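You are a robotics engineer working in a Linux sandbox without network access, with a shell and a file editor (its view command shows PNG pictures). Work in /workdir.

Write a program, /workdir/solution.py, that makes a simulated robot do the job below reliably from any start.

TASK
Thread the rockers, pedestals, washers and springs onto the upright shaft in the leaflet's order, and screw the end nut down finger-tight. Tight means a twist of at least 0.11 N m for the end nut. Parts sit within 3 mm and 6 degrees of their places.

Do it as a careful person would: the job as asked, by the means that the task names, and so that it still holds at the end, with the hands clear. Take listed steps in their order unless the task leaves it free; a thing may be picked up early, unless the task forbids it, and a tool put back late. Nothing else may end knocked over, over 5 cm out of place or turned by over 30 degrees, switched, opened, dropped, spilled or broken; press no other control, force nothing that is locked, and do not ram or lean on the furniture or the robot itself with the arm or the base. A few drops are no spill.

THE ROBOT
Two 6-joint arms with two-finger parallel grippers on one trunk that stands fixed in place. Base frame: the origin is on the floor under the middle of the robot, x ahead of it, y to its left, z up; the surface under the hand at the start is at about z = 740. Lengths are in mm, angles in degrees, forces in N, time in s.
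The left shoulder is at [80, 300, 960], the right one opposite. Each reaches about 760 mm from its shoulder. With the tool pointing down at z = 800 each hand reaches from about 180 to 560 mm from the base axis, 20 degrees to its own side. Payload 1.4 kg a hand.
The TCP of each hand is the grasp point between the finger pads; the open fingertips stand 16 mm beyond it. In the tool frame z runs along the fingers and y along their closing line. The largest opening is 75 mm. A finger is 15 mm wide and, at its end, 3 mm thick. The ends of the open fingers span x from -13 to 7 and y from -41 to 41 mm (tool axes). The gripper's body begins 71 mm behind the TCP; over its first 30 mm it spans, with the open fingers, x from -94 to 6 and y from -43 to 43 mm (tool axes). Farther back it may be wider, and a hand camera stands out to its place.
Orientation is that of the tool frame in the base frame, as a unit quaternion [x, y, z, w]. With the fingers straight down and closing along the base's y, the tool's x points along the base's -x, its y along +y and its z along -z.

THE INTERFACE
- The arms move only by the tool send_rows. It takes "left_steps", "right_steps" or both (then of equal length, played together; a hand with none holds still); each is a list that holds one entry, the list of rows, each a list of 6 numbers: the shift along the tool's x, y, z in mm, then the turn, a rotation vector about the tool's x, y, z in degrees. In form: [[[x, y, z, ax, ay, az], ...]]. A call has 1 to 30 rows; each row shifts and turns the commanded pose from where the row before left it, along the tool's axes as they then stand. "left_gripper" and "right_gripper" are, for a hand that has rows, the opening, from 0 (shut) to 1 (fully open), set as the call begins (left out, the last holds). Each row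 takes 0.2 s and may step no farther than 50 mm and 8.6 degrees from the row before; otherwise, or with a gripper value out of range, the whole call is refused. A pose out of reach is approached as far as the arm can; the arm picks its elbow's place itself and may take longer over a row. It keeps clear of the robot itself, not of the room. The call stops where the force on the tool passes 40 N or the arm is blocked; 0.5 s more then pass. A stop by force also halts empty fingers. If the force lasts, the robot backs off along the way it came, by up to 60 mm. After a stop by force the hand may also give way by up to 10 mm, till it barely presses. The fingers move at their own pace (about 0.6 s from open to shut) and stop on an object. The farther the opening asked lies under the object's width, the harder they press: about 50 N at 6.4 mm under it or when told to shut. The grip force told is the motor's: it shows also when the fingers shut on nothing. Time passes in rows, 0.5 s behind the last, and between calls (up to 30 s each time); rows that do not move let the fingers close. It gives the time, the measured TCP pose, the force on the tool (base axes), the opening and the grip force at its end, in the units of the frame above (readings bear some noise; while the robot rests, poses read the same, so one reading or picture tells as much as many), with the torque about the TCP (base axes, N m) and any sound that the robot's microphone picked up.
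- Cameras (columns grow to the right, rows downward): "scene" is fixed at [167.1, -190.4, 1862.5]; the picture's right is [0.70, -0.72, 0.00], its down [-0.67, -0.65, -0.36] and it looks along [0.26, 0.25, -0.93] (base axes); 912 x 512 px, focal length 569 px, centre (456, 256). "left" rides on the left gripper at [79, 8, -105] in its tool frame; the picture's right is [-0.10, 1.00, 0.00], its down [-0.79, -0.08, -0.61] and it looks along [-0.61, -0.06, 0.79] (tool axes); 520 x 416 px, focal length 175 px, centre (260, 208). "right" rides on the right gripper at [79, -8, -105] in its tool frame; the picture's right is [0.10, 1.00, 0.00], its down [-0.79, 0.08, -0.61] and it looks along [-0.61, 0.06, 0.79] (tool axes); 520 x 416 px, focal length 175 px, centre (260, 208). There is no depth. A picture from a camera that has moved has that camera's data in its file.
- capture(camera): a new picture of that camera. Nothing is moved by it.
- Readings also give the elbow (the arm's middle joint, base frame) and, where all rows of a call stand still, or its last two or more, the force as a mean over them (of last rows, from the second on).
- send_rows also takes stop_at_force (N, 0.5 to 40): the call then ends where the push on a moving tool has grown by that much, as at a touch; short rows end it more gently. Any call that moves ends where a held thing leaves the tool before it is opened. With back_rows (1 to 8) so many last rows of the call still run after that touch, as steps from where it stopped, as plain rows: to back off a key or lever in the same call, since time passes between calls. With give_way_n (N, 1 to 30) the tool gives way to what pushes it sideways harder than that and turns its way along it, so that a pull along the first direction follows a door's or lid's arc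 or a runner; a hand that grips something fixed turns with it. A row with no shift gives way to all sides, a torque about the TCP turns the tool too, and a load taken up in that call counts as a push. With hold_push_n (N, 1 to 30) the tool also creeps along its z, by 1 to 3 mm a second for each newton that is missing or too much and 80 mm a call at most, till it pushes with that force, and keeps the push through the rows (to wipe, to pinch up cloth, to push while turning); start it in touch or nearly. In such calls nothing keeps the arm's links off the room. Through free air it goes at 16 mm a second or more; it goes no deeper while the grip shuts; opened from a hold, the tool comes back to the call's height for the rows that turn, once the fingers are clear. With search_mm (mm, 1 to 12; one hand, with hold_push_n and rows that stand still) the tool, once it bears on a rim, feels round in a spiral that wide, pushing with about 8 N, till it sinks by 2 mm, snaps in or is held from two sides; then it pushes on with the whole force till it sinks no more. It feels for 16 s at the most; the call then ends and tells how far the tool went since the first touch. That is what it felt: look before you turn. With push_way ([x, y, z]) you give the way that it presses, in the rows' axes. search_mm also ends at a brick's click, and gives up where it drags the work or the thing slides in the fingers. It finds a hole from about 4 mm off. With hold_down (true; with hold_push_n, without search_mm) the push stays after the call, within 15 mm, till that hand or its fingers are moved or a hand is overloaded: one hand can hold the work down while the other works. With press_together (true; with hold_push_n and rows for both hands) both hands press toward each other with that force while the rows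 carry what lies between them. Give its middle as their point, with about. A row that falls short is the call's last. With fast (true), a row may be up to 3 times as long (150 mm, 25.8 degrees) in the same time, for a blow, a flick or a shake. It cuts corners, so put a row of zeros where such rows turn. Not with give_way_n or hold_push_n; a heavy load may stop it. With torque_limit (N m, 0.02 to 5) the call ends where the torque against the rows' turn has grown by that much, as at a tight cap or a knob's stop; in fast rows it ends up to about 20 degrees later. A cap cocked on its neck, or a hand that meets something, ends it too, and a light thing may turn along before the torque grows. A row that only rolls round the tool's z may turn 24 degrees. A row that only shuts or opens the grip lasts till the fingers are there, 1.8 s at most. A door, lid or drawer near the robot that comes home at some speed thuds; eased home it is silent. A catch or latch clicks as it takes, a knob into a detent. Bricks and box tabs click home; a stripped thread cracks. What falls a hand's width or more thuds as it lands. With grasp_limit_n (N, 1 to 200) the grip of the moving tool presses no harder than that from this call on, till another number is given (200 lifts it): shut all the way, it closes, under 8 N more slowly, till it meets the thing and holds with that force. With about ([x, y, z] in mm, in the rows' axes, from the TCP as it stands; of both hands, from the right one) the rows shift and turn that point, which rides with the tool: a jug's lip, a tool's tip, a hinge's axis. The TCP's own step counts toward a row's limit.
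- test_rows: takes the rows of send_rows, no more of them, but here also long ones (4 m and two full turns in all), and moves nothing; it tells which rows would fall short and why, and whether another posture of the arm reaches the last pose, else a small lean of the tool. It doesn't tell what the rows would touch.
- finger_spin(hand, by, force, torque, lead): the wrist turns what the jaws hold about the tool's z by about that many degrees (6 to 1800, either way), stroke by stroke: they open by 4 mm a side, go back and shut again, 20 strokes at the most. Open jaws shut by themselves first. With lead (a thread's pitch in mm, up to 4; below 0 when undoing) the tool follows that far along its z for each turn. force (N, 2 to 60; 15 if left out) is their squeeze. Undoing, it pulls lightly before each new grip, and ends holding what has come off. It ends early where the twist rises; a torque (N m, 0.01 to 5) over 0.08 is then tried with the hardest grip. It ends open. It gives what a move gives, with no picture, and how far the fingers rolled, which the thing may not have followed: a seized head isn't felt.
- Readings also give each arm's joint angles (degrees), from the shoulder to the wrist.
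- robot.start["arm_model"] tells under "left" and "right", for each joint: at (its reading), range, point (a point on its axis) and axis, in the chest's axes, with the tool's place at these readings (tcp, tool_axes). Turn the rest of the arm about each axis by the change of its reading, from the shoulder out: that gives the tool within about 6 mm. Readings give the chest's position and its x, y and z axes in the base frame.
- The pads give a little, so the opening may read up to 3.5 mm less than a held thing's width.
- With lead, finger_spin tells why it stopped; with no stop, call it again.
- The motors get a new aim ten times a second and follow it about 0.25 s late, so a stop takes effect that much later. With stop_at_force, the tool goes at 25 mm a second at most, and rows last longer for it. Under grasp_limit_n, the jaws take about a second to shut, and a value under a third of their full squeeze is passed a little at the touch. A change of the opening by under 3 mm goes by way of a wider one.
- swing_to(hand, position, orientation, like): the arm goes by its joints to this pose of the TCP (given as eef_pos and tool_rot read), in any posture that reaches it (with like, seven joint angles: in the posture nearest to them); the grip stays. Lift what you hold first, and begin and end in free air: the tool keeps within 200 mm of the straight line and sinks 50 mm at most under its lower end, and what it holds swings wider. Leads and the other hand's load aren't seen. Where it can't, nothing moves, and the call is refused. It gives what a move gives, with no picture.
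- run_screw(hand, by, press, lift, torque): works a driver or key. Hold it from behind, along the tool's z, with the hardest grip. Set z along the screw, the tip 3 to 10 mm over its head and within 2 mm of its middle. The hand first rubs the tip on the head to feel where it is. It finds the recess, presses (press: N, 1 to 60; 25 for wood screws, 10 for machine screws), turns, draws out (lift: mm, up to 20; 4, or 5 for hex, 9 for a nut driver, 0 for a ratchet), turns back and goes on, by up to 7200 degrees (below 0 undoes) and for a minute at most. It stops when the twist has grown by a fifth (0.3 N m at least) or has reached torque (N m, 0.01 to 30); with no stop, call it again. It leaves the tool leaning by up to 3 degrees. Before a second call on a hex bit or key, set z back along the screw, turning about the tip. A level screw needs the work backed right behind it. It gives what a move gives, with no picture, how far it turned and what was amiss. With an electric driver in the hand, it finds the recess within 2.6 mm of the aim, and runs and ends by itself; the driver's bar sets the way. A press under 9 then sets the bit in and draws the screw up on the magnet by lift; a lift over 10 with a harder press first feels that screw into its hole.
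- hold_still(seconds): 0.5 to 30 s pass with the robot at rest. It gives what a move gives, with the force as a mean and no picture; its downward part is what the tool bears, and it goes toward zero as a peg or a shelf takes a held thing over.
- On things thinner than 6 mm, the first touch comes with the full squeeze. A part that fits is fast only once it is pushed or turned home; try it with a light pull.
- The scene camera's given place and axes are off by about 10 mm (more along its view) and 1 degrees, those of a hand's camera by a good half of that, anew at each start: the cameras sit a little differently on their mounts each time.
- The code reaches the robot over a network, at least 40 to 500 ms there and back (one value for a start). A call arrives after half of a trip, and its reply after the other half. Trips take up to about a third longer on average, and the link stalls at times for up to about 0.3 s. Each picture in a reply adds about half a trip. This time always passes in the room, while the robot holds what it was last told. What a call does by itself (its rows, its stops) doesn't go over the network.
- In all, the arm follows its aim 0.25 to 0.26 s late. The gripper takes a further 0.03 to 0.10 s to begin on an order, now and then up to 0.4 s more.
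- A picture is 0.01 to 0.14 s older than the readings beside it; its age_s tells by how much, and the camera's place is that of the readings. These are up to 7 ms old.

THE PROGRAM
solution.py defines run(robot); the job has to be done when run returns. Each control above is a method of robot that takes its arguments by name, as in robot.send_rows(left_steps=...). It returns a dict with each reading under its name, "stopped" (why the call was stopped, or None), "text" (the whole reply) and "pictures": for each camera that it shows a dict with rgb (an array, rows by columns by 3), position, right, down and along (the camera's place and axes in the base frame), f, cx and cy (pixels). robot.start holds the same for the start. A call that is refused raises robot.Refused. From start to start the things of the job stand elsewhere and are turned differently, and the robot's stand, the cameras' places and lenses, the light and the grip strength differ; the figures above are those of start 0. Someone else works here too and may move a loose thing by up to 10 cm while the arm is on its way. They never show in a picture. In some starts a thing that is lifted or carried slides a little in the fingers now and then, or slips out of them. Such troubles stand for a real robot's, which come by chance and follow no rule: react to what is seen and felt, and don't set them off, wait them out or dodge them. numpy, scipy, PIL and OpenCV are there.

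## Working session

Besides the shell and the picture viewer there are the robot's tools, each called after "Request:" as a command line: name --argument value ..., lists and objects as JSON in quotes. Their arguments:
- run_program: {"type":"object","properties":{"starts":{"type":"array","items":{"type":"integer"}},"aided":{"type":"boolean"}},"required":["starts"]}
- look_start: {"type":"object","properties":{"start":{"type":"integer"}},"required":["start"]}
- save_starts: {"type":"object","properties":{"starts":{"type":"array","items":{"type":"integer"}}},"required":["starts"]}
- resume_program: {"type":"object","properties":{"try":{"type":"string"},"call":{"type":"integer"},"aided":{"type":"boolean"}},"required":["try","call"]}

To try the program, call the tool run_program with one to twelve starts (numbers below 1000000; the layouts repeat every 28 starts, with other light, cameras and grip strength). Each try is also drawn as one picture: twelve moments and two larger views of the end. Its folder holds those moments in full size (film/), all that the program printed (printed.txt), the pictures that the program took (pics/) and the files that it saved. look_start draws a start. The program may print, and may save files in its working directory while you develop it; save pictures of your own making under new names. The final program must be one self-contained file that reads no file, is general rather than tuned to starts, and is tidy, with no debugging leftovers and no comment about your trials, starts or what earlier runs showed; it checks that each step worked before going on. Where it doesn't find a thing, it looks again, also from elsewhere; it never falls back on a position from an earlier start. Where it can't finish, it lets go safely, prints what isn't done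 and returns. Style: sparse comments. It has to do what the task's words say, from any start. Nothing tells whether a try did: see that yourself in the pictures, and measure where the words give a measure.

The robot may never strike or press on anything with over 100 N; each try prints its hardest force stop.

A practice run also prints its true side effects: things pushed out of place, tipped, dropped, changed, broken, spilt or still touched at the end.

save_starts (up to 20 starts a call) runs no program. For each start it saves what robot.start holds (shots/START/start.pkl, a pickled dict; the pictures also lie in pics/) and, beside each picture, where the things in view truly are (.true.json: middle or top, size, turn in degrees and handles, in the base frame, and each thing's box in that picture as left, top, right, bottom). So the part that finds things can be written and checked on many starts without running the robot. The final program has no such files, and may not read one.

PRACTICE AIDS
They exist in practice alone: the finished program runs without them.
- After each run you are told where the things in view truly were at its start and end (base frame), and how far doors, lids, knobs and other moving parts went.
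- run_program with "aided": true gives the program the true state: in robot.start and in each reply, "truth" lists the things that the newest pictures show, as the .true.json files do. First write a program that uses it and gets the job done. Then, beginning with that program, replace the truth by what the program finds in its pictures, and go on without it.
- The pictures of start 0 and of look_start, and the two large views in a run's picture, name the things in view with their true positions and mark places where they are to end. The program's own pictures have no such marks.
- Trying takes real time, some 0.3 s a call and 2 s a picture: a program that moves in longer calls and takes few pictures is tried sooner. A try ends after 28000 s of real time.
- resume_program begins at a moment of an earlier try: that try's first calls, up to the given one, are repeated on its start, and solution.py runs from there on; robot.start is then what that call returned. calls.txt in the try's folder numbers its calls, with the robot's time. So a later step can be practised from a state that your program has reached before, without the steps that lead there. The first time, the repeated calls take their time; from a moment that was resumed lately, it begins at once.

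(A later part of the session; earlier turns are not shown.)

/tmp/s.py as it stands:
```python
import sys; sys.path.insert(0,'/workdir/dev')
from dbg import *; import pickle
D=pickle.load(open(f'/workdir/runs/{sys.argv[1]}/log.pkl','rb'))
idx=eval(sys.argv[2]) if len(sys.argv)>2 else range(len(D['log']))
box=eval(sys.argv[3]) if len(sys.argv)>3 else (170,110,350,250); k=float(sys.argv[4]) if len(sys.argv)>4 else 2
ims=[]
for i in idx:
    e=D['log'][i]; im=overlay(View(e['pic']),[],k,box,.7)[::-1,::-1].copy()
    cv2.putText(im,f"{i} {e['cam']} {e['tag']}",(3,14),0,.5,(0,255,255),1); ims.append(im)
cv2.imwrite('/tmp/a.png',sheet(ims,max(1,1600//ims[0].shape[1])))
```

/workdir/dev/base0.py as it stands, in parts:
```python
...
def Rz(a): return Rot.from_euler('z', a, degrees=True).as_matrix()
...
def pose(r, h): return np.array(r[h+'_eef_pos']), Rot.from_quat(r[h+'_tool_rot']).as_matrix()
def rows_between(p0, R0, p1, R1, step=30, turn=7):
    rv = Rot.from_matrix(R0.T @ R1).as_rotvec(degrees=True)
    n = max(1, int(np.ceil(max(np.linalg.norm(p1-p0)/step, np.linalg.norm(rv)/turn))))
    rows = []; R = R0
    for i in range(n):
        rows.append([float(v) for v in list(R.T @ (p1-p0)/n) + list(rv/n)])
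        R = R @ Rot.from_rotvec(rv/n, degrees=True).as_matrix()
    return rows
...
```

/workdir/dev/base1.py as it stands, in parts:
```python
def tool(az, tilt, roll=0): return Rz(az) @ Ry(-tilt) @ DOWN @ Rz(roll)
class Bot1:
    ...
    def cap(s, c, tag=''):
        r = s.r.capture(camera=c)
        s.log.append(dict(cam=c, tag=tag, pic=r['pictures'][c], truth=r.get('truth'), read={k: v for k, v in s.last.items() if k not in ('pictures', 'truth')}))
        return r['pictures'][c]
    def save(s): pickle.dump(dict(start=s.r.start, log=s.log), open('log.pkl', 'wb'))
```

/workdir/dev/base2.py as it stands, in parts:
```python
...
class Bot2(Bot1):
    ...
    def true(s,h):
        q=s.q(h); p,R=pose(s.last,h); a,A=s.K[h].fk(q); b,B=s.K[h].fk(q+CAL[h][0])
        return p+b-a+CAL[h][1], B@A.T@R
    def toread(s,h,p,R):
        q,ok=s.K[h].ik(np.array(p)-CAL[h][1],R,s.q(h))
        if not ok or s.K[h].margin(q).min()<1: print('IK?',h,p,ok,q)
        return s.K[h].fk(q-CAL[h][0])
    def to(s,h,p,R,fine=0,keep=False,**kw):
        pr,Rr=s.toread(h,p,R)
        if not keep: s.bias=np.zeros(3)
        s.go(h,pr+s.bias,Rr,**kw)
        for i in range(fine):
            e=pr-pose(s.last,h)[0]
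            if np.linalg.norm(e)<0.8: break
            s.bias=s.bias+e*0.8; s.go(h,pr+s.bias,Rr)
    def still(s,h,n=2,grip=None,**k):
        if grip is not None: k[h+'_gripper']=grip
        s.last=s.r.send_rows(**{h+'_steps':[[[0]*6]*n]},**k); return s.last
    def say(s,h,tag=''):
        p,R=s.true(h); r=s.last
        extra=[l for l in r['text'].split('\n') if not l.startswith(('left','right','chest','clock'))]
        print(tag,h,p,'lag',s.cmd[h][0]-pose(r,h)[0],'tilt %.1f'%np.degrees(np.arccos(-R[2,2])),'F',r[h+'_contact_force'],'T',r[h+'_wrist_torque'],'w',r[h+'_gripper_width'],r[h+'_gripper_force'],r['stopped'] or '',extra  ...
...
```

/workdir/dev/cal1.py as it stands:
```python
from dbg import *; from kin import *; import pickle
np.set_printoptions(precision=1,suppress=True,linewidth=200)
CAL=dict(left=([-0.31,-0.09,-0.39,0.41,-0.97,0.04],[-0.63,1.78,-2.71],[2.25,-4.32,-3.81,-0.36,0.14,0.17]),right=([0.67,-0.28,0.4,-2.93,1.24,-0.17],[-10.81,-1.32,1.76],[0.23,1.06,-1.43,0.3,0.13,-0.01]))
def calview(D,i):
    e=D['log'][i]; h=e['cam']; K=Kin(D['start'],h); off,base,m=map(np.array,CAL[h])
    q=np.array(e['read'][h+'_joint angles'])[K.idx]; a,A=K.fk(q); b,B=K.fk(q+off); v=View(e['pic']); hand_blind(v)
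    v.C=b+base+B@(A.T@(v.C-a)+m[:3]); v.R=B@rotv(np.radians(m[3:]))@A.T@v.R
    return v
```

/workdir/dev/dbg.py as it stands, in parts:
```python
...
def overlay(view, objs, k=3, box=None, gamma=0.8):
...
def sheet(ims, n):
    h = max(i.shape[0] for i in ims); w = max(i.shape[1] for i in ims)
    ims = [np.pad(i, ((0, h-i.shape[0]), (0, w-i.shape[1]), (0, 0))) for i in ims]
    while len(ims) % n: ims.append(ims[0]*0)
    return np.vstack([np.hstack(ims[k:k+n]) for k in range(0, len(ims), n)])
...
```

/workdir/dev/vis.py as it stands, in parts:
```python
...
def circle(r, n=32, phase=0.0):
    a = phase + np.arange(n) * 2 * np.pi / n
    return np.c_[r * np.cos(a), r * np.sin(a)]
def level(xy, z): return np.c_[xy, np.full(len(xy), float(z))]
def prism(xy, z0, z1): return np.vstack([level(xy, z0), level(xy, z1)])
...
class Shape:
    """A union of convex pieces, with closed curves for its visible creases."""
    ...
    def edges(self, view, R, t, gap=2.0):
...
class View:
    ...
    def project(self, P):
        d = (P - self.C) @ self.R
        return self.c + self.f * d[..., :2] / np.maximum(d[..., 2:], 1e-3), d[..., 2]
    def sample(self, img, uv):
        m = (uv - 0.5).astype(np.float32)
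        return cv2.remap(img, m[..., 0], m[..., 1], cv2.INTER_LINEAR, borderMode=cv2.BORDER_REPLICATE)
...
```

Request:
run_program --starts '[1]' --aided true

```text
start 1: the program ran to its end; ended at 44 s after 35 calls; force stops 3, the hardest at 44 N; side effects: none; picture: runs/009_start1/film.png
truly, at the start (base frame, mm): inlet rocker middle [313.0, 38.0, 749.0], turned -106.0 degrees; plain pedestal middle [625.0, -300.0, 751.0], turned 93.0 degrees; exhaust rocker middle [545.0, 50.0, 749.0], turned 92.0 degrees; thrust washer middle [445.0, -354.0, 757.0], turned -90.0 degrees; spacer spring middle [590.0, -156.0, 752.0], turned -126.0 degrees; thrust washer middle [445.0, -302.0, 757.0], turned -90.0 degrees; inlet rocker middle [357.0, 357.0, 749.0], turned -77.0 degrees; oil-feed pedestal middle [309.0, -309.0, 751.0], turned 119.0 degrees; exhaust rocker middle [425.0, 147.0, 749.0], turned 155.0 degrees; thrust washer middle [445.0, -250.0, 757.0], turned -90.0 degrees; spacer spring middle [296.0, -186.0, 752.0], turned -39.0 degrees; thrust washer middle [445.0, -198.0, 757.0], turned -90.0 degrees; inlet rocker middle [575.0, 173.0, 749.0], turned 75.0 degrees; plain pedestal middle [565.0, -80.0, 751.0], turned 18.0 degrees; exhaust rocker middle [443.0, 243.0, 749.0], turned -63.0 degrees; thrust washer middle [445.0, -146.0, 757.0], turned -90.0 degrees
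truly, at the end (base frame, mm): inlet rocker middle [313.0, 38.0, 749.0], turned -106.0 degrees; plain pedestal middle [625.0, -300.0, 751.0], turned 93.0 degrees; exhaust rocker middle [545.0, 50.0, 749.0], turned 92.0 degrees; thrust washer middle [445.0, -354.0, 757.0], turned -90.0 degrees; spacer spring middle [590.0, -156.0, 752.0], turned -126.0 degrees; thrust washer middle [445.0, -302.0, 757.0], turned -90.0 degrees; inlet rocker middle [357.0, 357.0, 749.0], turned -77.0 degrees; oil-feed pedestal middle [309.0, -309.0, 751.0], turned 119.0 degrees; exhaust rocker middle [425.0, 147.0, 749.0], turned 155.0 degrees; thrust washer middle [445.0, -250.0, 757.0], turned -90.0 degrees; spacer spring middle [296.0, -186.0, 752.0], turned -39.0 degrees; thrust washer middle [445.0, -198.0, 757.0], turned -90.0 degrees; inlet rocker middle [575.0, 173.0, 749.0], turned 75.0 degrees; plain pedestal middle [565.0, -80.0, 751.0], turned 18.0 degrees; exhaust rocker middle [443.0, 243.0, 749.0], turned -63.0 degrees; thrust washer middle [445.0, -146.0, 757.0], turned -90.0 degrees
.6] tilt 64.0 F [-5.2, -1.8, 14.5] T [0.04, 2.27, 0.03] w 75.2 0.3  
cam 762 left [479.9 401.1 775.2] lag [  0.   -1.2 -13.1] tilt 64.0 F [-9.0, -2.0, 23.1] T [-0.02, 4.19, -0.02] w 75.2 0.0  
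RESET ['stops so far: 1, the hardest at 41 N', 'stopped in row 1 (left hand): the force on the tool passed its limit at 41 N (the readings are from after the stop); the commanded pose is now the measured one'] stopped in row 1 (left hand): the force on the tool passed its limit at 41 N (the readings are from after the stop); the commanded pose is now the measured one
cam 756 left [478.9 403.4 775.3] lag [0. 0. 0.] tilt 63.5 F [-1.1, -0.7, 2.9] T [0.0, 0.56, 0.21] w 75.2 0.0 stopped in row 1 (left hand): the force on the tool passed its limit at 41 N (the readings are from after the stop); the commanded pose is now the measured one ['stops so far: 1, the hardest at 41 N', 'stopped in row 1 (left hand): the force on the tool passed its limit at 41 N (the readings are from after the stop); the commanded pose is now the measured one']
body 44 40 42.8 [-3.0, 1.6, -0.1] [-0.03, -0.02, 0.03]
body 44 25 26.6 [-3.8, 2.2, -0.2] [-0.05, -0.04, 0.06]
body 44 15 23.5 [-13.9, 8.7, 2.5] [-0.62, -0.98, 0.0]
body 44 5 28.6 [-21.3, 14.2, 6.6] [-1.46, -2.37, -0.03]
body 44 -5 33.2 [-26.8, 18.3, 9.4] [-2.06, -3.36, -0.07]
RESET ['stops so far: 2, the hardest at 41 N', 'stopped in row 2 (left hand): the force on the tool passed its limit at 40 N (the readings are from after the stop); the commanded pose is now the measured one'] stopped in row 2 (left hand): the force on the tool passed its limit at 40 N (the readings are from after the stop); the commanded pose is now the measured one
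body 44 -15 41.4 [1.9, -3.3, 0.8] [0.07, 0.03, 0.02]
body 50 40 32.8 [-1.2, 0.0, 0.4] [0.04, 0.03, 0.08]
body 50 25 18.0 [-3.3, 2.7, 1.2] [-0.06, 0.0, 0.07]
body 50 15 11.0 [-2.3, 1.8, 0.3] [0.03, -0.07, -0.01]
body 50 5 8.5 [-13.3, 7.3, 3.4] [-1.03, -1.95, -0.03]
body 50 -5 12.3 [-27.0, 16.2, 7.5] [-2.09, -3.48, -0.06]
RESET ['stops so far: 3, the hardest at 44 N', 'stopped in row 2 (left hand): the force on the tool passed its limit at 44 N (the readings are from after the stop); the commanded pose is now the measured one'] stopped in row 2 (left hand): the force on the tool passed its limit at 44 N (the readings are from after the stop); the commanded pose is now the measured one
body 50 -15 17.6 [2.1, -3.0, 0.4] [0.07, 0.03, 0.03]
not listed end nut
None
not listed end nut
None
not listed end nut
None
```

```bash
cd /workdir && head -5 runs/009_start1/printed.txt | cut -c1-150; python /tmp/s.py 009_start1 "range(3)" "(160,80,360,240)" 2.6; python -c "
import pickle
D=pickle.load(open('runs/009_start1/log.pkl','rb'))
for e in D['log']: print([t['name'] for t in e['truth']])"
```

```text
cam 790 left [478.1 401.  791. ] lag [ 1.9 -1.  -1. ] tilt 63.8 F [-2.1, -2.0, 3.4] T [0.0, 0.14, 0.04] w 75.2 0.0  
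cam 780 left [480.  401.1 782.5] lag [-0.  -1.1 -2.5] tilt 64.0 F [-1.9, -1.5, -0.8] T [-0.07, -0.06, 0.05] w 75.2 0.0  
cam 774 left [479.3 401.4 776.1] lag [ 0.7 -1.4 -2.1] tilt 64.0 F [-3.0, -1.8, 5.0] T [0.02, -0.01, 0.02] w 75.2 0.0  
cam 768 left [479.9 400.8 775.7] lag [ 0.  -0.8 -7.6] tilt 64.0 F [-5.2, -1.8, 14.5] T [0.04, 2.27, 0.03] w 75.2 0.3  
cam 762 left [479.9 401.1 775.2] lag [  0.   -1.2 -13.1] tilt 64.0 F [-9.0, -2.0, 23.1] T [-0.02, 4.19, -0.02] w 75.2 0.0  
['inlet rocker', 'plain pedestal', 'exhaust rocker', 'thrust washer', 'spacer spring', 'thrust washer', 'inlet rocker', 'oil-feed pedestal', 'exhaust rocker', 'thrust washer', 'spacer spring', 'thrust washer', 'inlet rocker', 'plain pedestal', 'exhaust rocker', 'thrust washer']
['inlet rocker', 'plain pedestal', 'exhaust rocker', 'thrust washer', 'spacer spring', 'thrust washer', 'inlet rocker', 'oil-feed pedestal', 'exhaust rocker', 'thrust washer', 'spacer spring', 'thrust washer', 'inlet rocker', 'plain pedestal', 'exhaust rocker', 'thrust washer']
['inlet rocker', 'plain pedestal', 'exhaust rocker', 'thrust washer', 'spacer spring', 'thrust washer', 'inlet rocker', 'oil-feed pedestal', 'exhaust rocker', 'thrust washer', 'spacer spring', 'thrust washer', 'inlet rocker', 'plain pedestal', 'exhaust rocker', 'thrust washer']
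```

View /tmp/a.png

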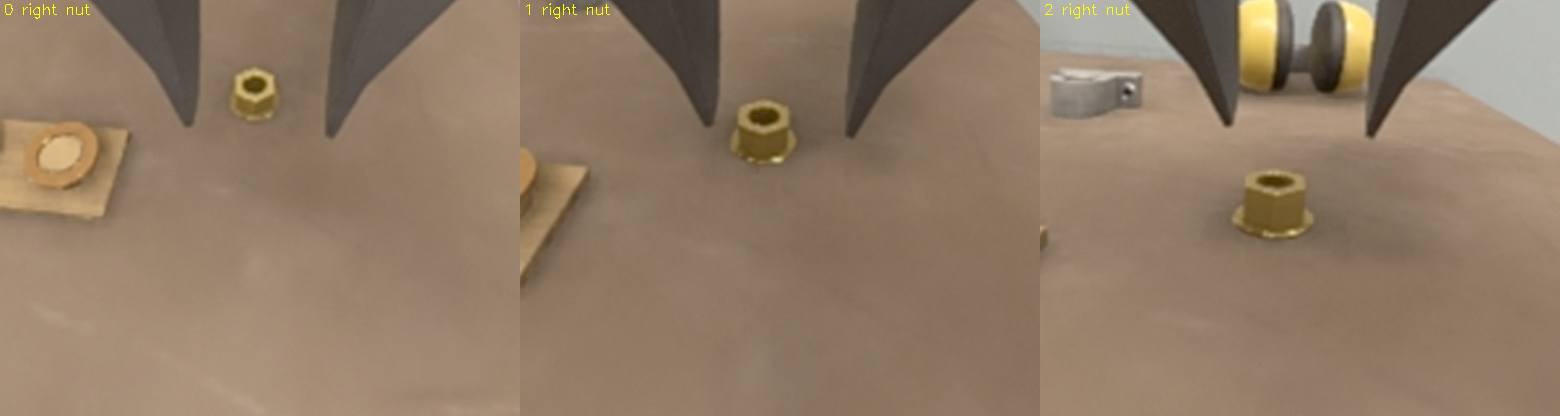

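```bash
cd /workdir && cat > /tmp/n.py <<'E'
import sys; sys.path.insert(0,'/workdir/dev')
from cal1 import *
D=pickle.load(open('/workdir/runs/009_start1/log.pkl','rb'))
V=[calview(D,i) for i in range(3)]
def nut(fr=12.5,fh=2,R=10.4,H=15,b=5.6): return Shape([prism(circle(fr), 0, fh), prism(circle(R, 6), fh, H)], [level(circle(R, 6), H), level(circle(b), H)])
def score(v,sh,x):
    R=Rz(x[2]); t=np.array([x[0],x[1],740.]); P,n=sh.edges(v,R,t,.7); uv=v.project(P@R.T+t)[0]
    f=v.sample(v.feat,np.stack([uv+.75*n,uv-.75*n])); return np.linalg.norm(f[0]-f[1],axis=1).mean()
from scipy.optimize import minimize
X=[]
for v in V:
    v.blind[:]=False
    best=max((score(v,NUT,[x,y,0]),x,y) for x in range(484,508,1) for y in range(-452,-432,1))
    X.append([best[1],best[2]])
x0=np.r_[np.ravel(X),0,12.5,2,10.4,15,5.6]
def cost(x):
    sh=nut(*x[7:]); return -sum(score(v,sh,[x[2*i],x[2*i+1],x[6]*10]) for i,v in enumerate(V))
r=minimize(cost,x0,method='Powell',options=dict(xtol=.05,ftol=1e-4,direc=np.eye(12)*.3)); x=r.x; np.set_printoptions(precision=2); print(x)
ims=[]
for i,v in enumerate(V):
    t=np.array([x[2*i],x[2*i+1],740.]); uv=v.project(t+[0,0,7])[0].astype(int)
    ims.append(overlay(v,[(nut(*x[7:]),Rz(x[6]*10),t)],10,(uv[0]-22,uv[1]-20,uv[0]+22,uv[1]+20))[::-1,::-1])
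cv2.imwrite('/tmp/a.png',sheet(ims,3))
E
python /tmp/n.py
```

```text
[ 494.4  -435.09  494.93 -435.61  495.9  -435.27    0.75    6.1     2.3    11.09   14.86    5.41]
```

View /tmp/a.png

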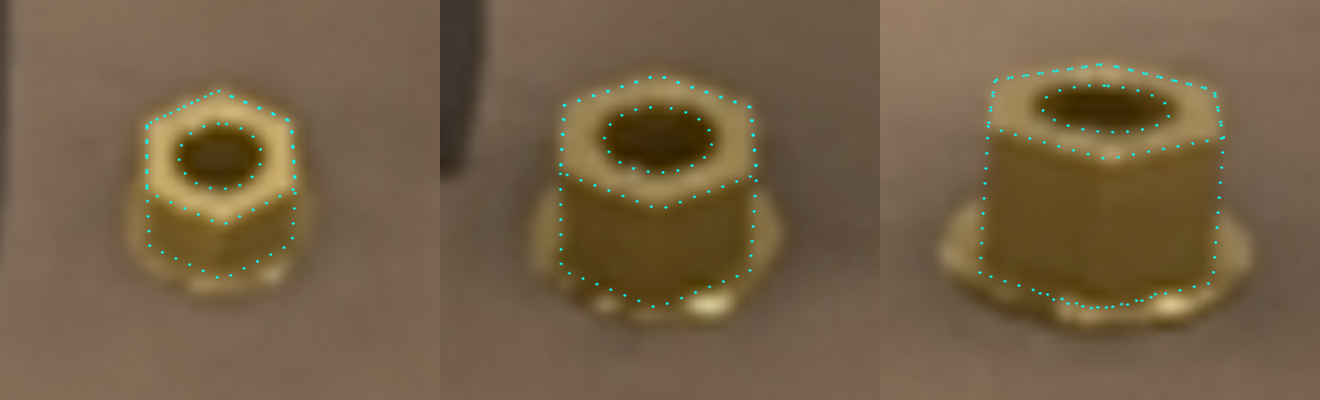

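```bash
cd /workdir && cat >> dev/base2.py <<'E'
    def path(s,h,poses,grip=None,bias=0,step=25,turn=7,**kw):
        rows=[]; cur=s.cmd[h]
        for p,R in poses:
            pr,Rr=s.toread(h,p,R); rows+=rows_between(*cur,pr+bias,Rr,step,turn); cur=(pr+bias,Rr)
        if grip is not None: kw[h+'_gripper']=grip
        s.last=s.r.send_rows(**{h+'_steps':[rows]},**kw); s.cmd[h]=cur
        if 'commanded' in s.last['text']: s.cmd[h]=pose(s.last,h)
E
cat > /tmp/run.py <<'E'
def run(robot):
    b=Bot2(robot); S=np.array([470.,5,0]); Z=np.array([0,0,1.])
    b.to('left',[400,200,1000],tool(-40,50)); b.to('left',S-60*Rz(-50)[:,0]+Z*1035,tool(-50,50))
    h='right'; N=np.array([495.,-435.3,740]); R=tool(7.5,48); f=Rz(7.5)[:,0]
    p=N-5*f+Z*18
    b.to(h,p+Z*90,R,grip=.5); b.to(h,p+Z*20,R,fine=2); b.to(h,p,R,keep=True,fine=3,step=10); b.say(h,'at')
    b.still(h,6,grip=0); b.say(h,'shut'); b.cap(h,'shut')
    pt,Rt=b.true(h); off=Rt.T@(N-pt); off[1]=0; rel=Rt.T; print('off',off)
    def at(head,z):
        R=Rz(head-7.5)@Rt; return S+Z*z-R@off,R
    b.to(h,p+Z*80,R); b.to(h,[400,-200,1050],tool(40,48))
    b.to(h,*at(75,1045)); b.to(h,*at(75,1033),fine=4); b.say(h,'above'); b.cap(h,'above'); b.cap('left','above')
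    for z in (1028,1024,1020):
        b.to(h,*at(75,z),keep=True); b.say(h,'down %d'%z)
    b.cap(h,'down'); b.cap('left','down')
    z=1021
    for k in range(5):
        b.path(h,[at(a,z) for a in (60,45,30,15)]); b.say(h,'turned')
        b.still(h,3,grip=.4); b.say(h,'open'); b.cap(h,'open%d'%k)
        b.path(h,[at(a,1026) for a in (15,30,45,60,75)]); b.say(h,'back'); b.cap('left','back%d'%k)
        b.still(h,4,grip=0); b.say(h,'shut')
    b.save()
E
cat dev/base0.py dev/kin.py dev/base1.py dev/base2.py /tmp/run.py > solution.py
```

```text
(no output)
```

Request:
run_program --starts '[1]' --aided true

```text
start 1: the program ran to its end; ended at 78 s after 57 calls; force stops 0; side effects: rocker nut is still touched; picture: runs/010_start1/film.png
truly, at the start (base frame, mm): inlet rocker middle [313.0, 38.0, 749.0], turned -106.0 degrees; plain pedestal middle [625.0, -300.0, 751.0], turned 93.0 degrees; exhaust rocker middle [545.0, 50.0, 749.0], turned 92.0 degrees; thrust washer middle [445.0, -354.0, 757.0], turned -90.0 degrees; spacer spring middle [590.0, -156.0, 752.0], turned -126.0 degrees; thrust washer middle [445.0, -302.0, 757.0], turned -90.0 degrees; inlet rocker middle [357.0, 357.0, 749.0], turned -77.0 degrees; oil-feed pedestal middle [309.0, -309.0, 751.0], turned 119.0 degrees; exhaust rocker middle [425.0, 147.0, 749.0], turned 155.0 degrees; thrust washer middle [445.0, -250.0, 757.0], turned -90.0 degrees; spacer spring middle [296.0, -186.0, 752.0], turned -39.0 degrees; thrust washer middle [445.0, -198.0, 757.0], turned -90.0 degrees; inlet rocker middle [575.0, 173.0, 749.0], turned 75.0 degrees; plain pedestal middle [565.0, -80.0, 751.0], turned 18.0 degrees; exhaust rocker middle [443.0, 243.0, 749.0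], turned -63.0 degrees; thrust washer middle [445.0, -146.0, 757.0], turned -90.0 degrees
truly, at the end (base frame, mm): inlet rocker middle [313.0, 38.0, 749.0], turned -106.0 degrees; plain pedestal middle [625.0, -300.0, 751.0], turned 93.0 degrees; exhaust rocker middle [545.0, 50.0, 749.0], turned 92.0 degrees; thrust washer middle [445.0, -354.0, 757.0], turned -90.0 degrees; spacer spring middle [590.0, -156.0, 752.0], turned -126.0 degrees; thrust washer middle [445.0, -302.0, 757.0], turned -90.0 degrees; inlet rocker middle [357.0, 357.0, 749.0], turned -77.0 degrees; oil-feed pedestal middle [309.0, -309.0, 751.0], turned 119.0 degrees; exhaust rocker middle [425.0, 147.0, 749.0], turned 155.0 degrees; thrust washer middle [445.0, -250.0, 757.0], turned -90.0 degrees; spacer spring middle [296.0, -186.0, 752.0], turned -39.0 degrees; thrust washer middle [445.0, -198.0, 757.0], turned -90.0 degrees; inlet rocker middle [575.0, 173.0, 749.0], turned 75.0 degrees; plain pedestal middle [565.0, -80.0, 751.0], turned 18.0 degrees; exhaust rocker middle [443.0, 243.0, 749.0], turned -63.0 degrees; thrust washer middle [445.0, -146.0, 757.0], turned -90.0 degrees
 lag [ 1.5  1.6 -2.1] tilt 47.5 F [3.3, 1.0, 3.8] T [-0.13, 0.17, -0.01] w 22.7 56.8  
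turned right [ 464.     3.3 1037.8] lag [ 0.6  0.1 -0.3] tilt 47.3 F [1.5, -3.4, -0.6] T [0.54, 0.35, 0.71] w 22.7 57.2  
open right [ 465.4    1.2 1038.3] lag [-0.8  2.2 -0.7] tilt 47.7 F [-1.5, -3.8, -1.9] T [0.69, 0.08, 0.44] w 30.0 1.7  
back right [ 467.7   -1.2 1043.7] lag [ 0.9  0.7 -1. ] tilt 47.8 F [-4.4, -1.7, -3.0] T [-0.01, -0.04, -0.04] w 29.6 0.1  
shut right [ 468.9   -0.4 1044.9] lag [-0.3 -0.1 -2.3] tilt 47.7 F [1.0, 0.4, 1.4] T [-0.03, 0.04, 0.0] w 17.9 57.3  
turned right [ 465.1    4.  1044.1] lag [-0.6 -0.6 -6.5] tilt 48.0 F [-3.0, -6.9, -0.6] T [0.59, 0.04, 0.57] w 17.9 56.9  
open right [ 467.1    1.3 1045.1] lag [-2.6  2.1 -7.4] tilt 48.6 F [1.7, -1.8, 1.5] T [0.23, 0.04, 0.18] w 29.8 0.1  
back right [ 467.4   -0.1 1044.1] lag [ 1.2 -0.4 -1.5] tilt 47.7 F [-10.2, -3.9, -5.8] T [-0.03, -0.11, -0.1] w 29.8 0.1  
shut right [ 468.6   -0.4 1044.5] lag [-0.  -0.1 -1.8] tilt 47.7 F [-1.2, -0.1, -0.7] T [-0.03, 0.02, 0.0] w 17.9 57.1  
turned right [ 464.9    3.8 1043.8] lag [-0.4 -0.4 -6.2] tilt 48.2 F [-3.1, -5.6, 0.4] T [0.56, 0.0, 0.59] w 17.8 56.6  
open right [ 467.     1.2 1043.6] lag [-2.5  2.2 -5.9] tilt 48.6 F [1.4, -1.1, 1.3] T [0.18, 0.04, 0.17] w 29.9 0.0  
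back right [ 468.    -0.4 1044.6] lag [ 0.6 -0.1 -2. ] tilt 47.6 F [2.4, 1.9, 0.9] T [-0.04, 0.08, -0.08] w 29.9 0.1  
shut right [ 469.3   -0.2 1044. ] lag [-0.7 -0.3 -1.3] tilt 47.8 F [2.5, 1.1, 1.4] T [-0.08, 0.0, -0.01] w 18.0 57.2  
turned right [ 465.7    4.  1043.5] lag [-1.2 -0.6 -5.9] tilt 48.2 F [4.8, -0.7, 3.1] T [0.36, 0.2, 0.59] w 17.6 57.4  
open right [ 467.1    0.5 1043.3] lag [-2.6  2.9 -5.7] tilt 48.2 F [1.1, -1.5, 0.8] T [0.24, 0.07, 0.19] w 29.9 0.0  
back right [ 466.8   -0.6 1044.3] lag [ 1.8  0.1 -1.6] tilt 48.1 F [-5.6, -1.5, -2.1] T [-0.02, -0.02, -0.09] w 29.9 0.1  
shut right [ 468.8   -0.4 1044.6] lag [-0.2 -0.1 -1.9] tilt 47.9 F [-2.2, -0.7, -0.1] T [-0.05, -0.07, -0.02] w 18.0 57.1  
turned right [ 465.2    3.7 1044.1] lag [-0.7 -0.3 -6.5] tilt 48.2 F [-2.4, -5.8, 0.5] T [0.5, -0.01, 0.5] w 17.9 57.4  
open right [ 467.4    0.3 1044.6] lag [-2.9  3.1 -6.9] tilt 48.5 F [-1.3, -1.9, 0.1] T [0.27, 0.02, 0.19] w 29.9 0.0  
back right [ 467.5   -0.1 1044.5] lag [ 1.1 -0.4 -1.9] tilt 47.8 F [-4.5, -3.2, -3.0] T [-0.01, -0.02, -0.06] w 29.9 0.0  
shut right [ 468.9   -0.2 1044.6] lag [-0.3 -0.3 -2. ] tilt 47.7 F [-2.5, -0.4, -0.3] T [0.0, -0.07, 0.0] w 18.0 57.2
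```

```bash
cd /workdir && cut -c1-170 runs/010_start1/printed.txt | head -12; python /tmp/s.py 010_start1 "range(len(D['log']))" "(220,150,300,220)" 4
```

```text
at right [ 489.6 -436.   756.7] lag [0.1 0.  2. ] tilt 47.7 F [0.1, -0.4, -1.2] T [-0.03, -0.02, 0.02] w 37.7 0.0  
shut right [ 489.3 -435.4  756.6] lag [ 0.4 -0.6  2.1] tilt 47.7 F [-0.8, 0.1, 0.2] T [0.0, -0.06, 0.0] w 22.7 57.2  
off [ 8.5  0.  15.3]
above right [ 469.1   -0.6 1049.3] lag [ 0.7  0.9 -0.2] tilt 47.3 F [2.9, 0.4, 2.2] T [-0.04, 0.04, -0.01] w 22.7 57.1  
down 1028 right [ 468.7   -0.7 1041.2] lag [1.1 1.  2.8] tilt 47.0 F [1.6, 0.5, 0.7] T [-0.04, 0.02, -0.05] w 22.7 57.4  
down 1024 right [ 468.2   -0.9 1038.4] lag [1.6 1.2 1.6] tilt 47.1 F [3.1, 2.0, 3.0] T [-0.12, -0.03, -0.05] w 22.7 56.9  
down 1020 right [ 468.2   -1.4 1038.1] lag [ 1.5  1.6 -2.1] tilt 47.5 F [3.3, 1.0, 3.8] T [-0.13, 0.17, -0.01] w 22.7 56.8  
turned right [ 464.     3.3 1037.8] lag [ 0.6  0.1 -0.3] tilt 47.3 F [1.5, -3.4, -0.6] T [0.54, 0.35, 0.71] w 22.7 57.2  
open right [ 465.4    1.2 1038.3] lag [-0.8  2.2 -0.7] tilt 47.7 F [-1.5, -3.8, -1.9] T [0.69, 0.08, 0.44] w 30.0 1.7  
back right [ 467.7   -1.2 1043.7] lag [ 0.9  0.7 -1. ] tilt 47.8 F [-4.4, -1.7, -3.0] T [-0.01, -0.04, -0.04] w 29.6 0.1  
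shut right [ 468.9   -0.4 1044.9] lag [-0.3 -0.1 -2.3] tilt 47.7 F [1.0, 0.4, 1.4] T [-0.03, 0.04, 0.0] w 17.9 57.3  
turned right [ 465.1    4.  1044.1] lag [-0.6 -0.6 -6.5] tilt 48.0 F [-3.0, -6.9, -0.6] T [0.59, 0.04, 0.57] w 17.9 56.9  
```

View /tmp/a.png

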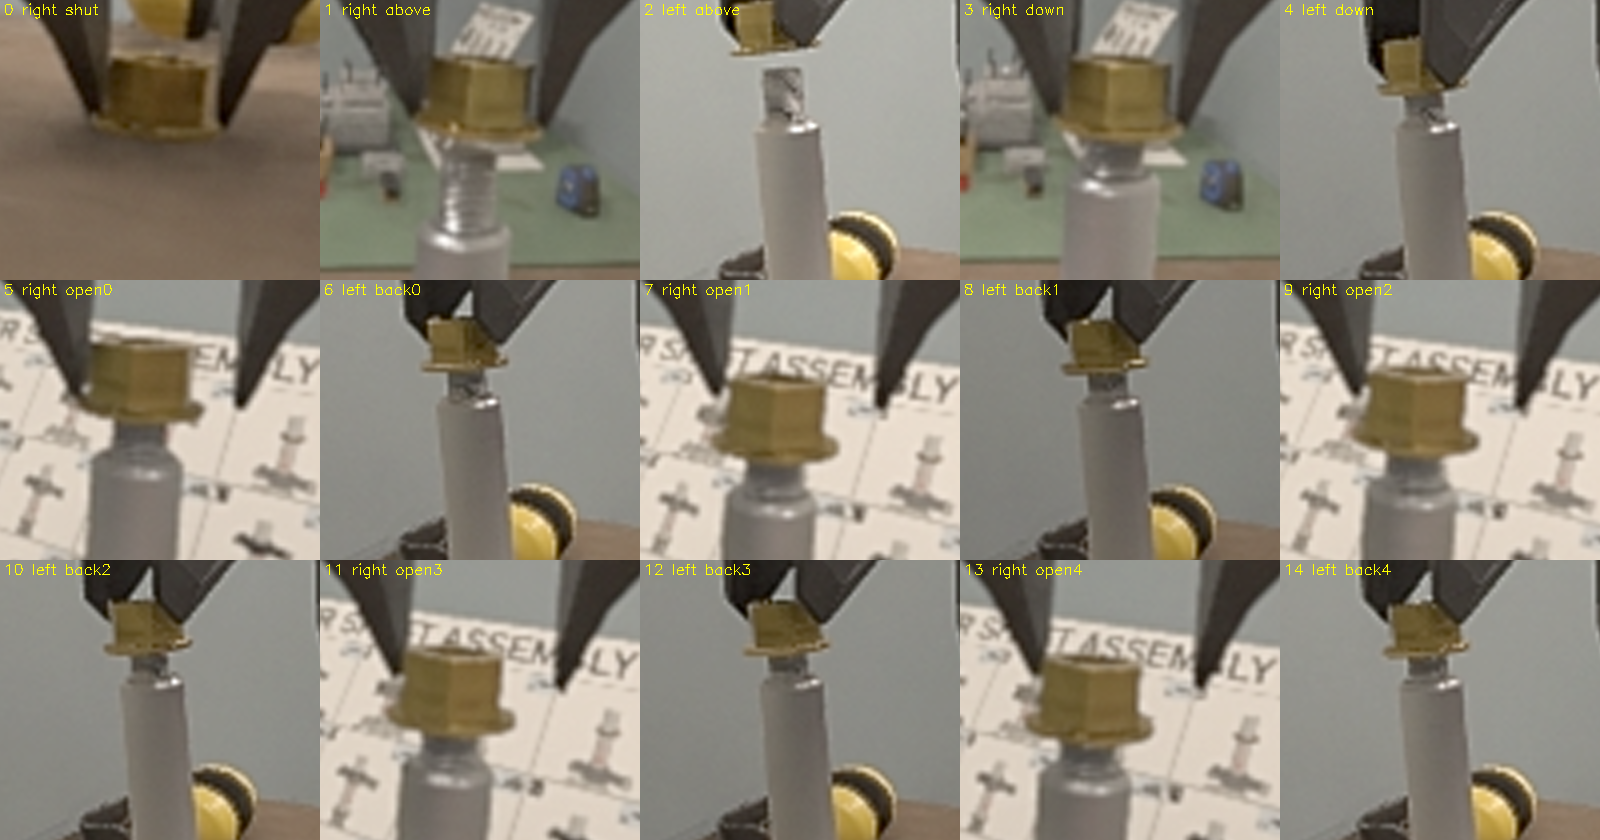

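```bash
cd /workdir && cat > /tmp/run.py <<'E'
def run(robot):
    b=Bot2(robot); S=np.array([470.,5,0]); Z=np.array([0,0,1.])
    b.to('left',[400,200,1000],tool(-40,50)); b.to('left',S-40*Rz(-60)[:,0]+Z*1020,tool(-60,50))
    b.to('left',S-60*Rz(-60)[:,0]+Z*1020,tool(-60,50))
    h='right'; N=np.array([495.,-435.3,740]); R=tool(7.5,48); f=Rz(7.5)[:,0]
    p=N-5*f+Z*19.5
    b.to(h,p+Z*90,R,grip=.5); b.to(h,p+Z*20,R,fine=2); b.to(h,p,R,keep=True,fine=3,step=10); b.say(h,'at')
    b.still(h,6,grip=0); b.say(h,'shut'); b.cap(h,'shut')
    pt,Rt=b.true(h); off=Rt.T@(N-pt); off[1]=0; rel=Rt.T; print('off',off)
    def at(head,z):
        R=Rz(head-7.5)@Rt; return S+Z*z-R@off,R
    def say(tag):
        p,R=b.true(h); r=b.last; extra=[l for l in r['text'].split('\n') if not l.startswith(('left','right','chest','clock'))]
        print(tag,p+R@off-S,'hd %.1f'%np.degrees(np.arctan2(-R[0,1],R[1,1])),r[h+'_contact_force'],r[h+'_wrist_torque'],r[h+'_gripper_width'],r[h+'_gripper_force'],extra or '')
    b.to(h,p+Z*80,R); b.to(h,[400,-200,1050],tool(40,48))
    b.to(h,*at(75,1045))
    for a in (45,15): b.path(h,[at(a+15,1045),at(a,1045)]); say('free')
    b.path(h,[at(a,1045) for a in (30,45,60,75)]); say('free')
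    b.to(h,*at(75,1033),fine=4); say('above'); b.cap('left','above')
    for z in (1026,1018):
        b.to(h,*at(75,z),keep=True); say('down %d'%z)
    b.cap('left','down')
    z=1021
    for k in range(48):
        for a in (45,15): b.path(h,[at(a+15,z),at(a,z)]); say('%d turn'%k)
        b.still(h,2,grip=.45)
        b.path(h,[at(a,z) for a in (30,45,60,75)])
        if k%6==5: b.cap('left','back%d'%k)
        b.still(h,5,grip=0,grasp_limit_n=[30,15,8][k%3]); say('   shut')
        z=max(z-.25,1012)
    b.still(h,2,grip=.6); b.to(h,*at(75,1060)); b.cap('left','end')
    b.save()
E
cat dev/base0.py dev/kin.py dev/base1.py dev/base2.py /tmp/run.py > solution.py
```

```text
(no output)
```

Request:
run_program --starts '[1]'

```text
start 1: the program ran to its end; ended at 552 s after 279 calls; force stops 0; side effects: none; picture: runs/011_start1/film.png
truly, at the start (base frame, mm): inlet rocker middle [313.0, 38.0, 749.0], turned -106.0 degrees; plain pedestal middle [625.0, -300.0, 751.0], turned 93.0 degrees; exhaust rocker middle [545.0, 50.0, 749.0], turned 92.0 degrees; thrust washer middle [445.0, -354.0, 757.0], turned -90.0 degrees; spacer spring middle [590.0, -156.0, 752.0], turned -126.0 degrees; thrust washer middle [445.0, -302.0, 757.0], turned -90.0 degrees; inlet rocker middle [357.0, 357.0, 749.0], turned -77.0 degrees; oil-feed pedestal middle [309.0, -309.0, 751.0], turned 119.0 degrees; exhaust rocker middle [425.0, 147.0, 749.0], turned 155.0 degrees; thrust washer middle [445.0, -250.0, 757.0], turned -90.0 degrees; spacer spring middle [296.0, -186.0, 752.0], turned -39.0 degrees; thrust washer middle [445.0, -198.0, 757.0], turned -90.0 degrees; inlet rocker middle [575.0, 173.0, 749.0], turned 75.0 degrees; plain pedestal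 middle [565.0, -80.0, 751.0], turned 18.0 degrees; exhaust rocker middle [443.0, 243.0, 749.0], turned -63.0 degrees; thrust washer middle [445.0, -146.0, 757.0], turned -90.0 degrees
truly, at the end (base frame, mm): inlet rocker middle [313.0, 38.0, 749.0], turned -106.0 degrees; plain pedestal middle [625.0, -300.0, 751.0], turned 93.0 degrees; exhaust rocker middle [545.0, 50.0, 749.0], turned 92.0 degrees; thrust washer middle [445.0, -354.0, 757.0], turned -90.0 degrees; spacer spring middle [590.0, -156.0, 752.0], turned -126.0 degrees; thrust washer middle [445.0, -302.0, 757.0], turned -90.0 degrees; inlet rocker middle [357.0, 357.0, 749.0], turned -77.0 degrees; oil-feed pedestal middle [309.0, -309.0, 751.0], turned 119.0 degrees; exhaust rocker middle [425.0, 147.0, 749.0], turned 155.0 degrees; thrust washer middle [445.0, -250.0, 757.0], turned -90.0 degrees; spacer spring middle [296.0, -186.0, 752.0], turned -39.0 degrees; thrust washer middle [445.0, -198.0, 757.0], turned -90.0 degrees; inlet rocker middle [575.0, 173.0, 749.0], turned 75.0 degrees; plain pedestal middle [565.0, -80.0, 751.0], turned 18.0 degrees; exhaust rocker middle [443.0, 243.0, 749.0], turned -63.0 degrees; thrust washer middle [445.0, -146.0, 757.0], turned -90.0 degrees
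1, 0.5, 1.6] [-0.03, 0.03, -0.05] 18.9 7.3 
39 turn [   0.5    2.3 1014.1] hd 44.8 [6.7, 2.7, 3.3] [-0.04, 0.08, 0.12] 21.4 7.6 
39 turn [  -2.3   -1.8 1013.8] hd 16.6 [0.9, 1.5, 2.9] [-0.06, 0.08, 0.01] 19.3 5.4 ['stopped in row 6 (right hand): the held thing left the tool; the commanded pose is now the measured one']
   shut [   0.3    1.2 1012.6] hd 75.1 [1.4, 1.2, 0.0] [-0.03, 0.09, 0.0] 18.3 26.7 
40 turn [  -0.2    1.  1012.5] hd 46.2 [3.3, 0.4, 2.0] [-0.03, 0.23, 0.22] 20.7 28.7 
40 turn [   2.     1.3 1012.2] hd 15.7 [-5.2, -6.1, -0.2] [0.08, -0.1, 0.19] 18.0 27.9 
   shut [  -0.1    1.3 1012.8] hd 75.0 [-0.4, -0.5, 0.5] [0.01, -0.02, 0.02] 18.6 13.1 
41 turn [   0.9    2.1 1012.8] hd 46.0 [-1.2, -0.3, -0.3] [0.02, 0.03, 0.21] 21.3 17.9 
41 turn [   2.     1.1 1013. ] hd 15.4 [0.6, -0.4, -0.3] [-0.01, 0.09, 0.1] 18.7 10.5 
   shut [  -0.4    0.5 1012.7] hd 75.2 [-3.1, -1.1, 0.5] [0.01, -0.07, -0.07] 18.9 6.9 
42 turn [   0.2    1.5 1012. ] hd 45.8 [-5.6, -4.5, 0.5] [0.02, -0.01, 0.15] 21.7 6.9 
42 turn [  -0.8    0.6 1012.6] hd 15.3 [-6.6, -7.4, -0.5] [0.13, 0.05, 0.13] 18.5 17.8 
   shut [   0.4    0.5 1013.4] hd 75.1 [-0.2, -0.2, -0.4] [0.0, -0.04, -0.12] 18.2 27.3 
43 turn [   4.1    3.9 1013. ] hd 46.6 [-2.9, -2.0, -0.9] [-0.01, -0.13, 0.22] 20.9 29.5 
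43 turn [   0.8    0.9 1013.1] hd 15.4 [-1.1, -2.7, 0.0] [0.15, -0.04, 0.11] 18.3 28.0 
   shut [  -0.1    0.6 1012.9] hd 75.1 [-2.5, 0.5, -0.1] [-0.01, 0.02, -0.01] 18.7 12.5 
44 turn [  -1.     0.3 1012.9] hd 45.6 [2.1, 0.3, 1.0] [0.01, 0.08, 0.11] 21.0 16.5 
44 turn [   1.6    1.2 1013.4] hd 15.1 [0.3, -1.3, 0.3] [0.02, 0.1, 0.09] 18.7 10.9 
   shut [   0.2    1.9 1013.2] hd 75.1 [0.9, 0.4, 0.8] [-0.04, 0.09, -0.04] 18.9 6.4 
45 turn [  -0.1    0.8 1012.3] hd 45.8 [-4.6, -3.5, 0.4] [0.01, -0.04, 0.1] 21.4 10.5 
45 turn [  -1.3   -0.6 1013.6] hd 15.5 [-0.5, -0.7, 0.3] [0.04, -0.04, -0.12] 18.8 5.4 
   shut [   0.3    0.7 1014.4] hd 74.9 [-1.7, -1.0, 0.1] [0.05, -0.08, -0.06] 18.2 26.9 
46 turn [   3.5    4.4 1014.7] hd 46.9 [4.4, 1.7, 1.1] [-0.02, 0.07, 0.31] 21.0 34.3 
46 turn [   0.1    0.8 1014.3] hd 15.5 [-0.3, 0.0, 1.4] [0.04, 0.02, 0.08] 18.0 28.2 
   shut [   0.1   -0.4 1013.5] hd 74.9 [2.1, 1.2, 1.3] [-0.12, 0.08, -0.04] 18.7 12.9 
47 turn [   1.3    2.6 1013.4] hd 45.9 [-0.9, -2.2, 0.4] [0.04, 0.04, 0.19] 21.0 18.1 
47 turn [   1.2    0.8 1013.5] hd 15.1 [0.5, -1.4, 0.7] [0.02, 0.0, 0.04] 18.7 12.4 
   shut [   0.3    0.6 1014.3] hd 75.2 [-1.7, -0.6, -0.1] [0.0, -0.09, 0.02] 19.0 6.4
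```

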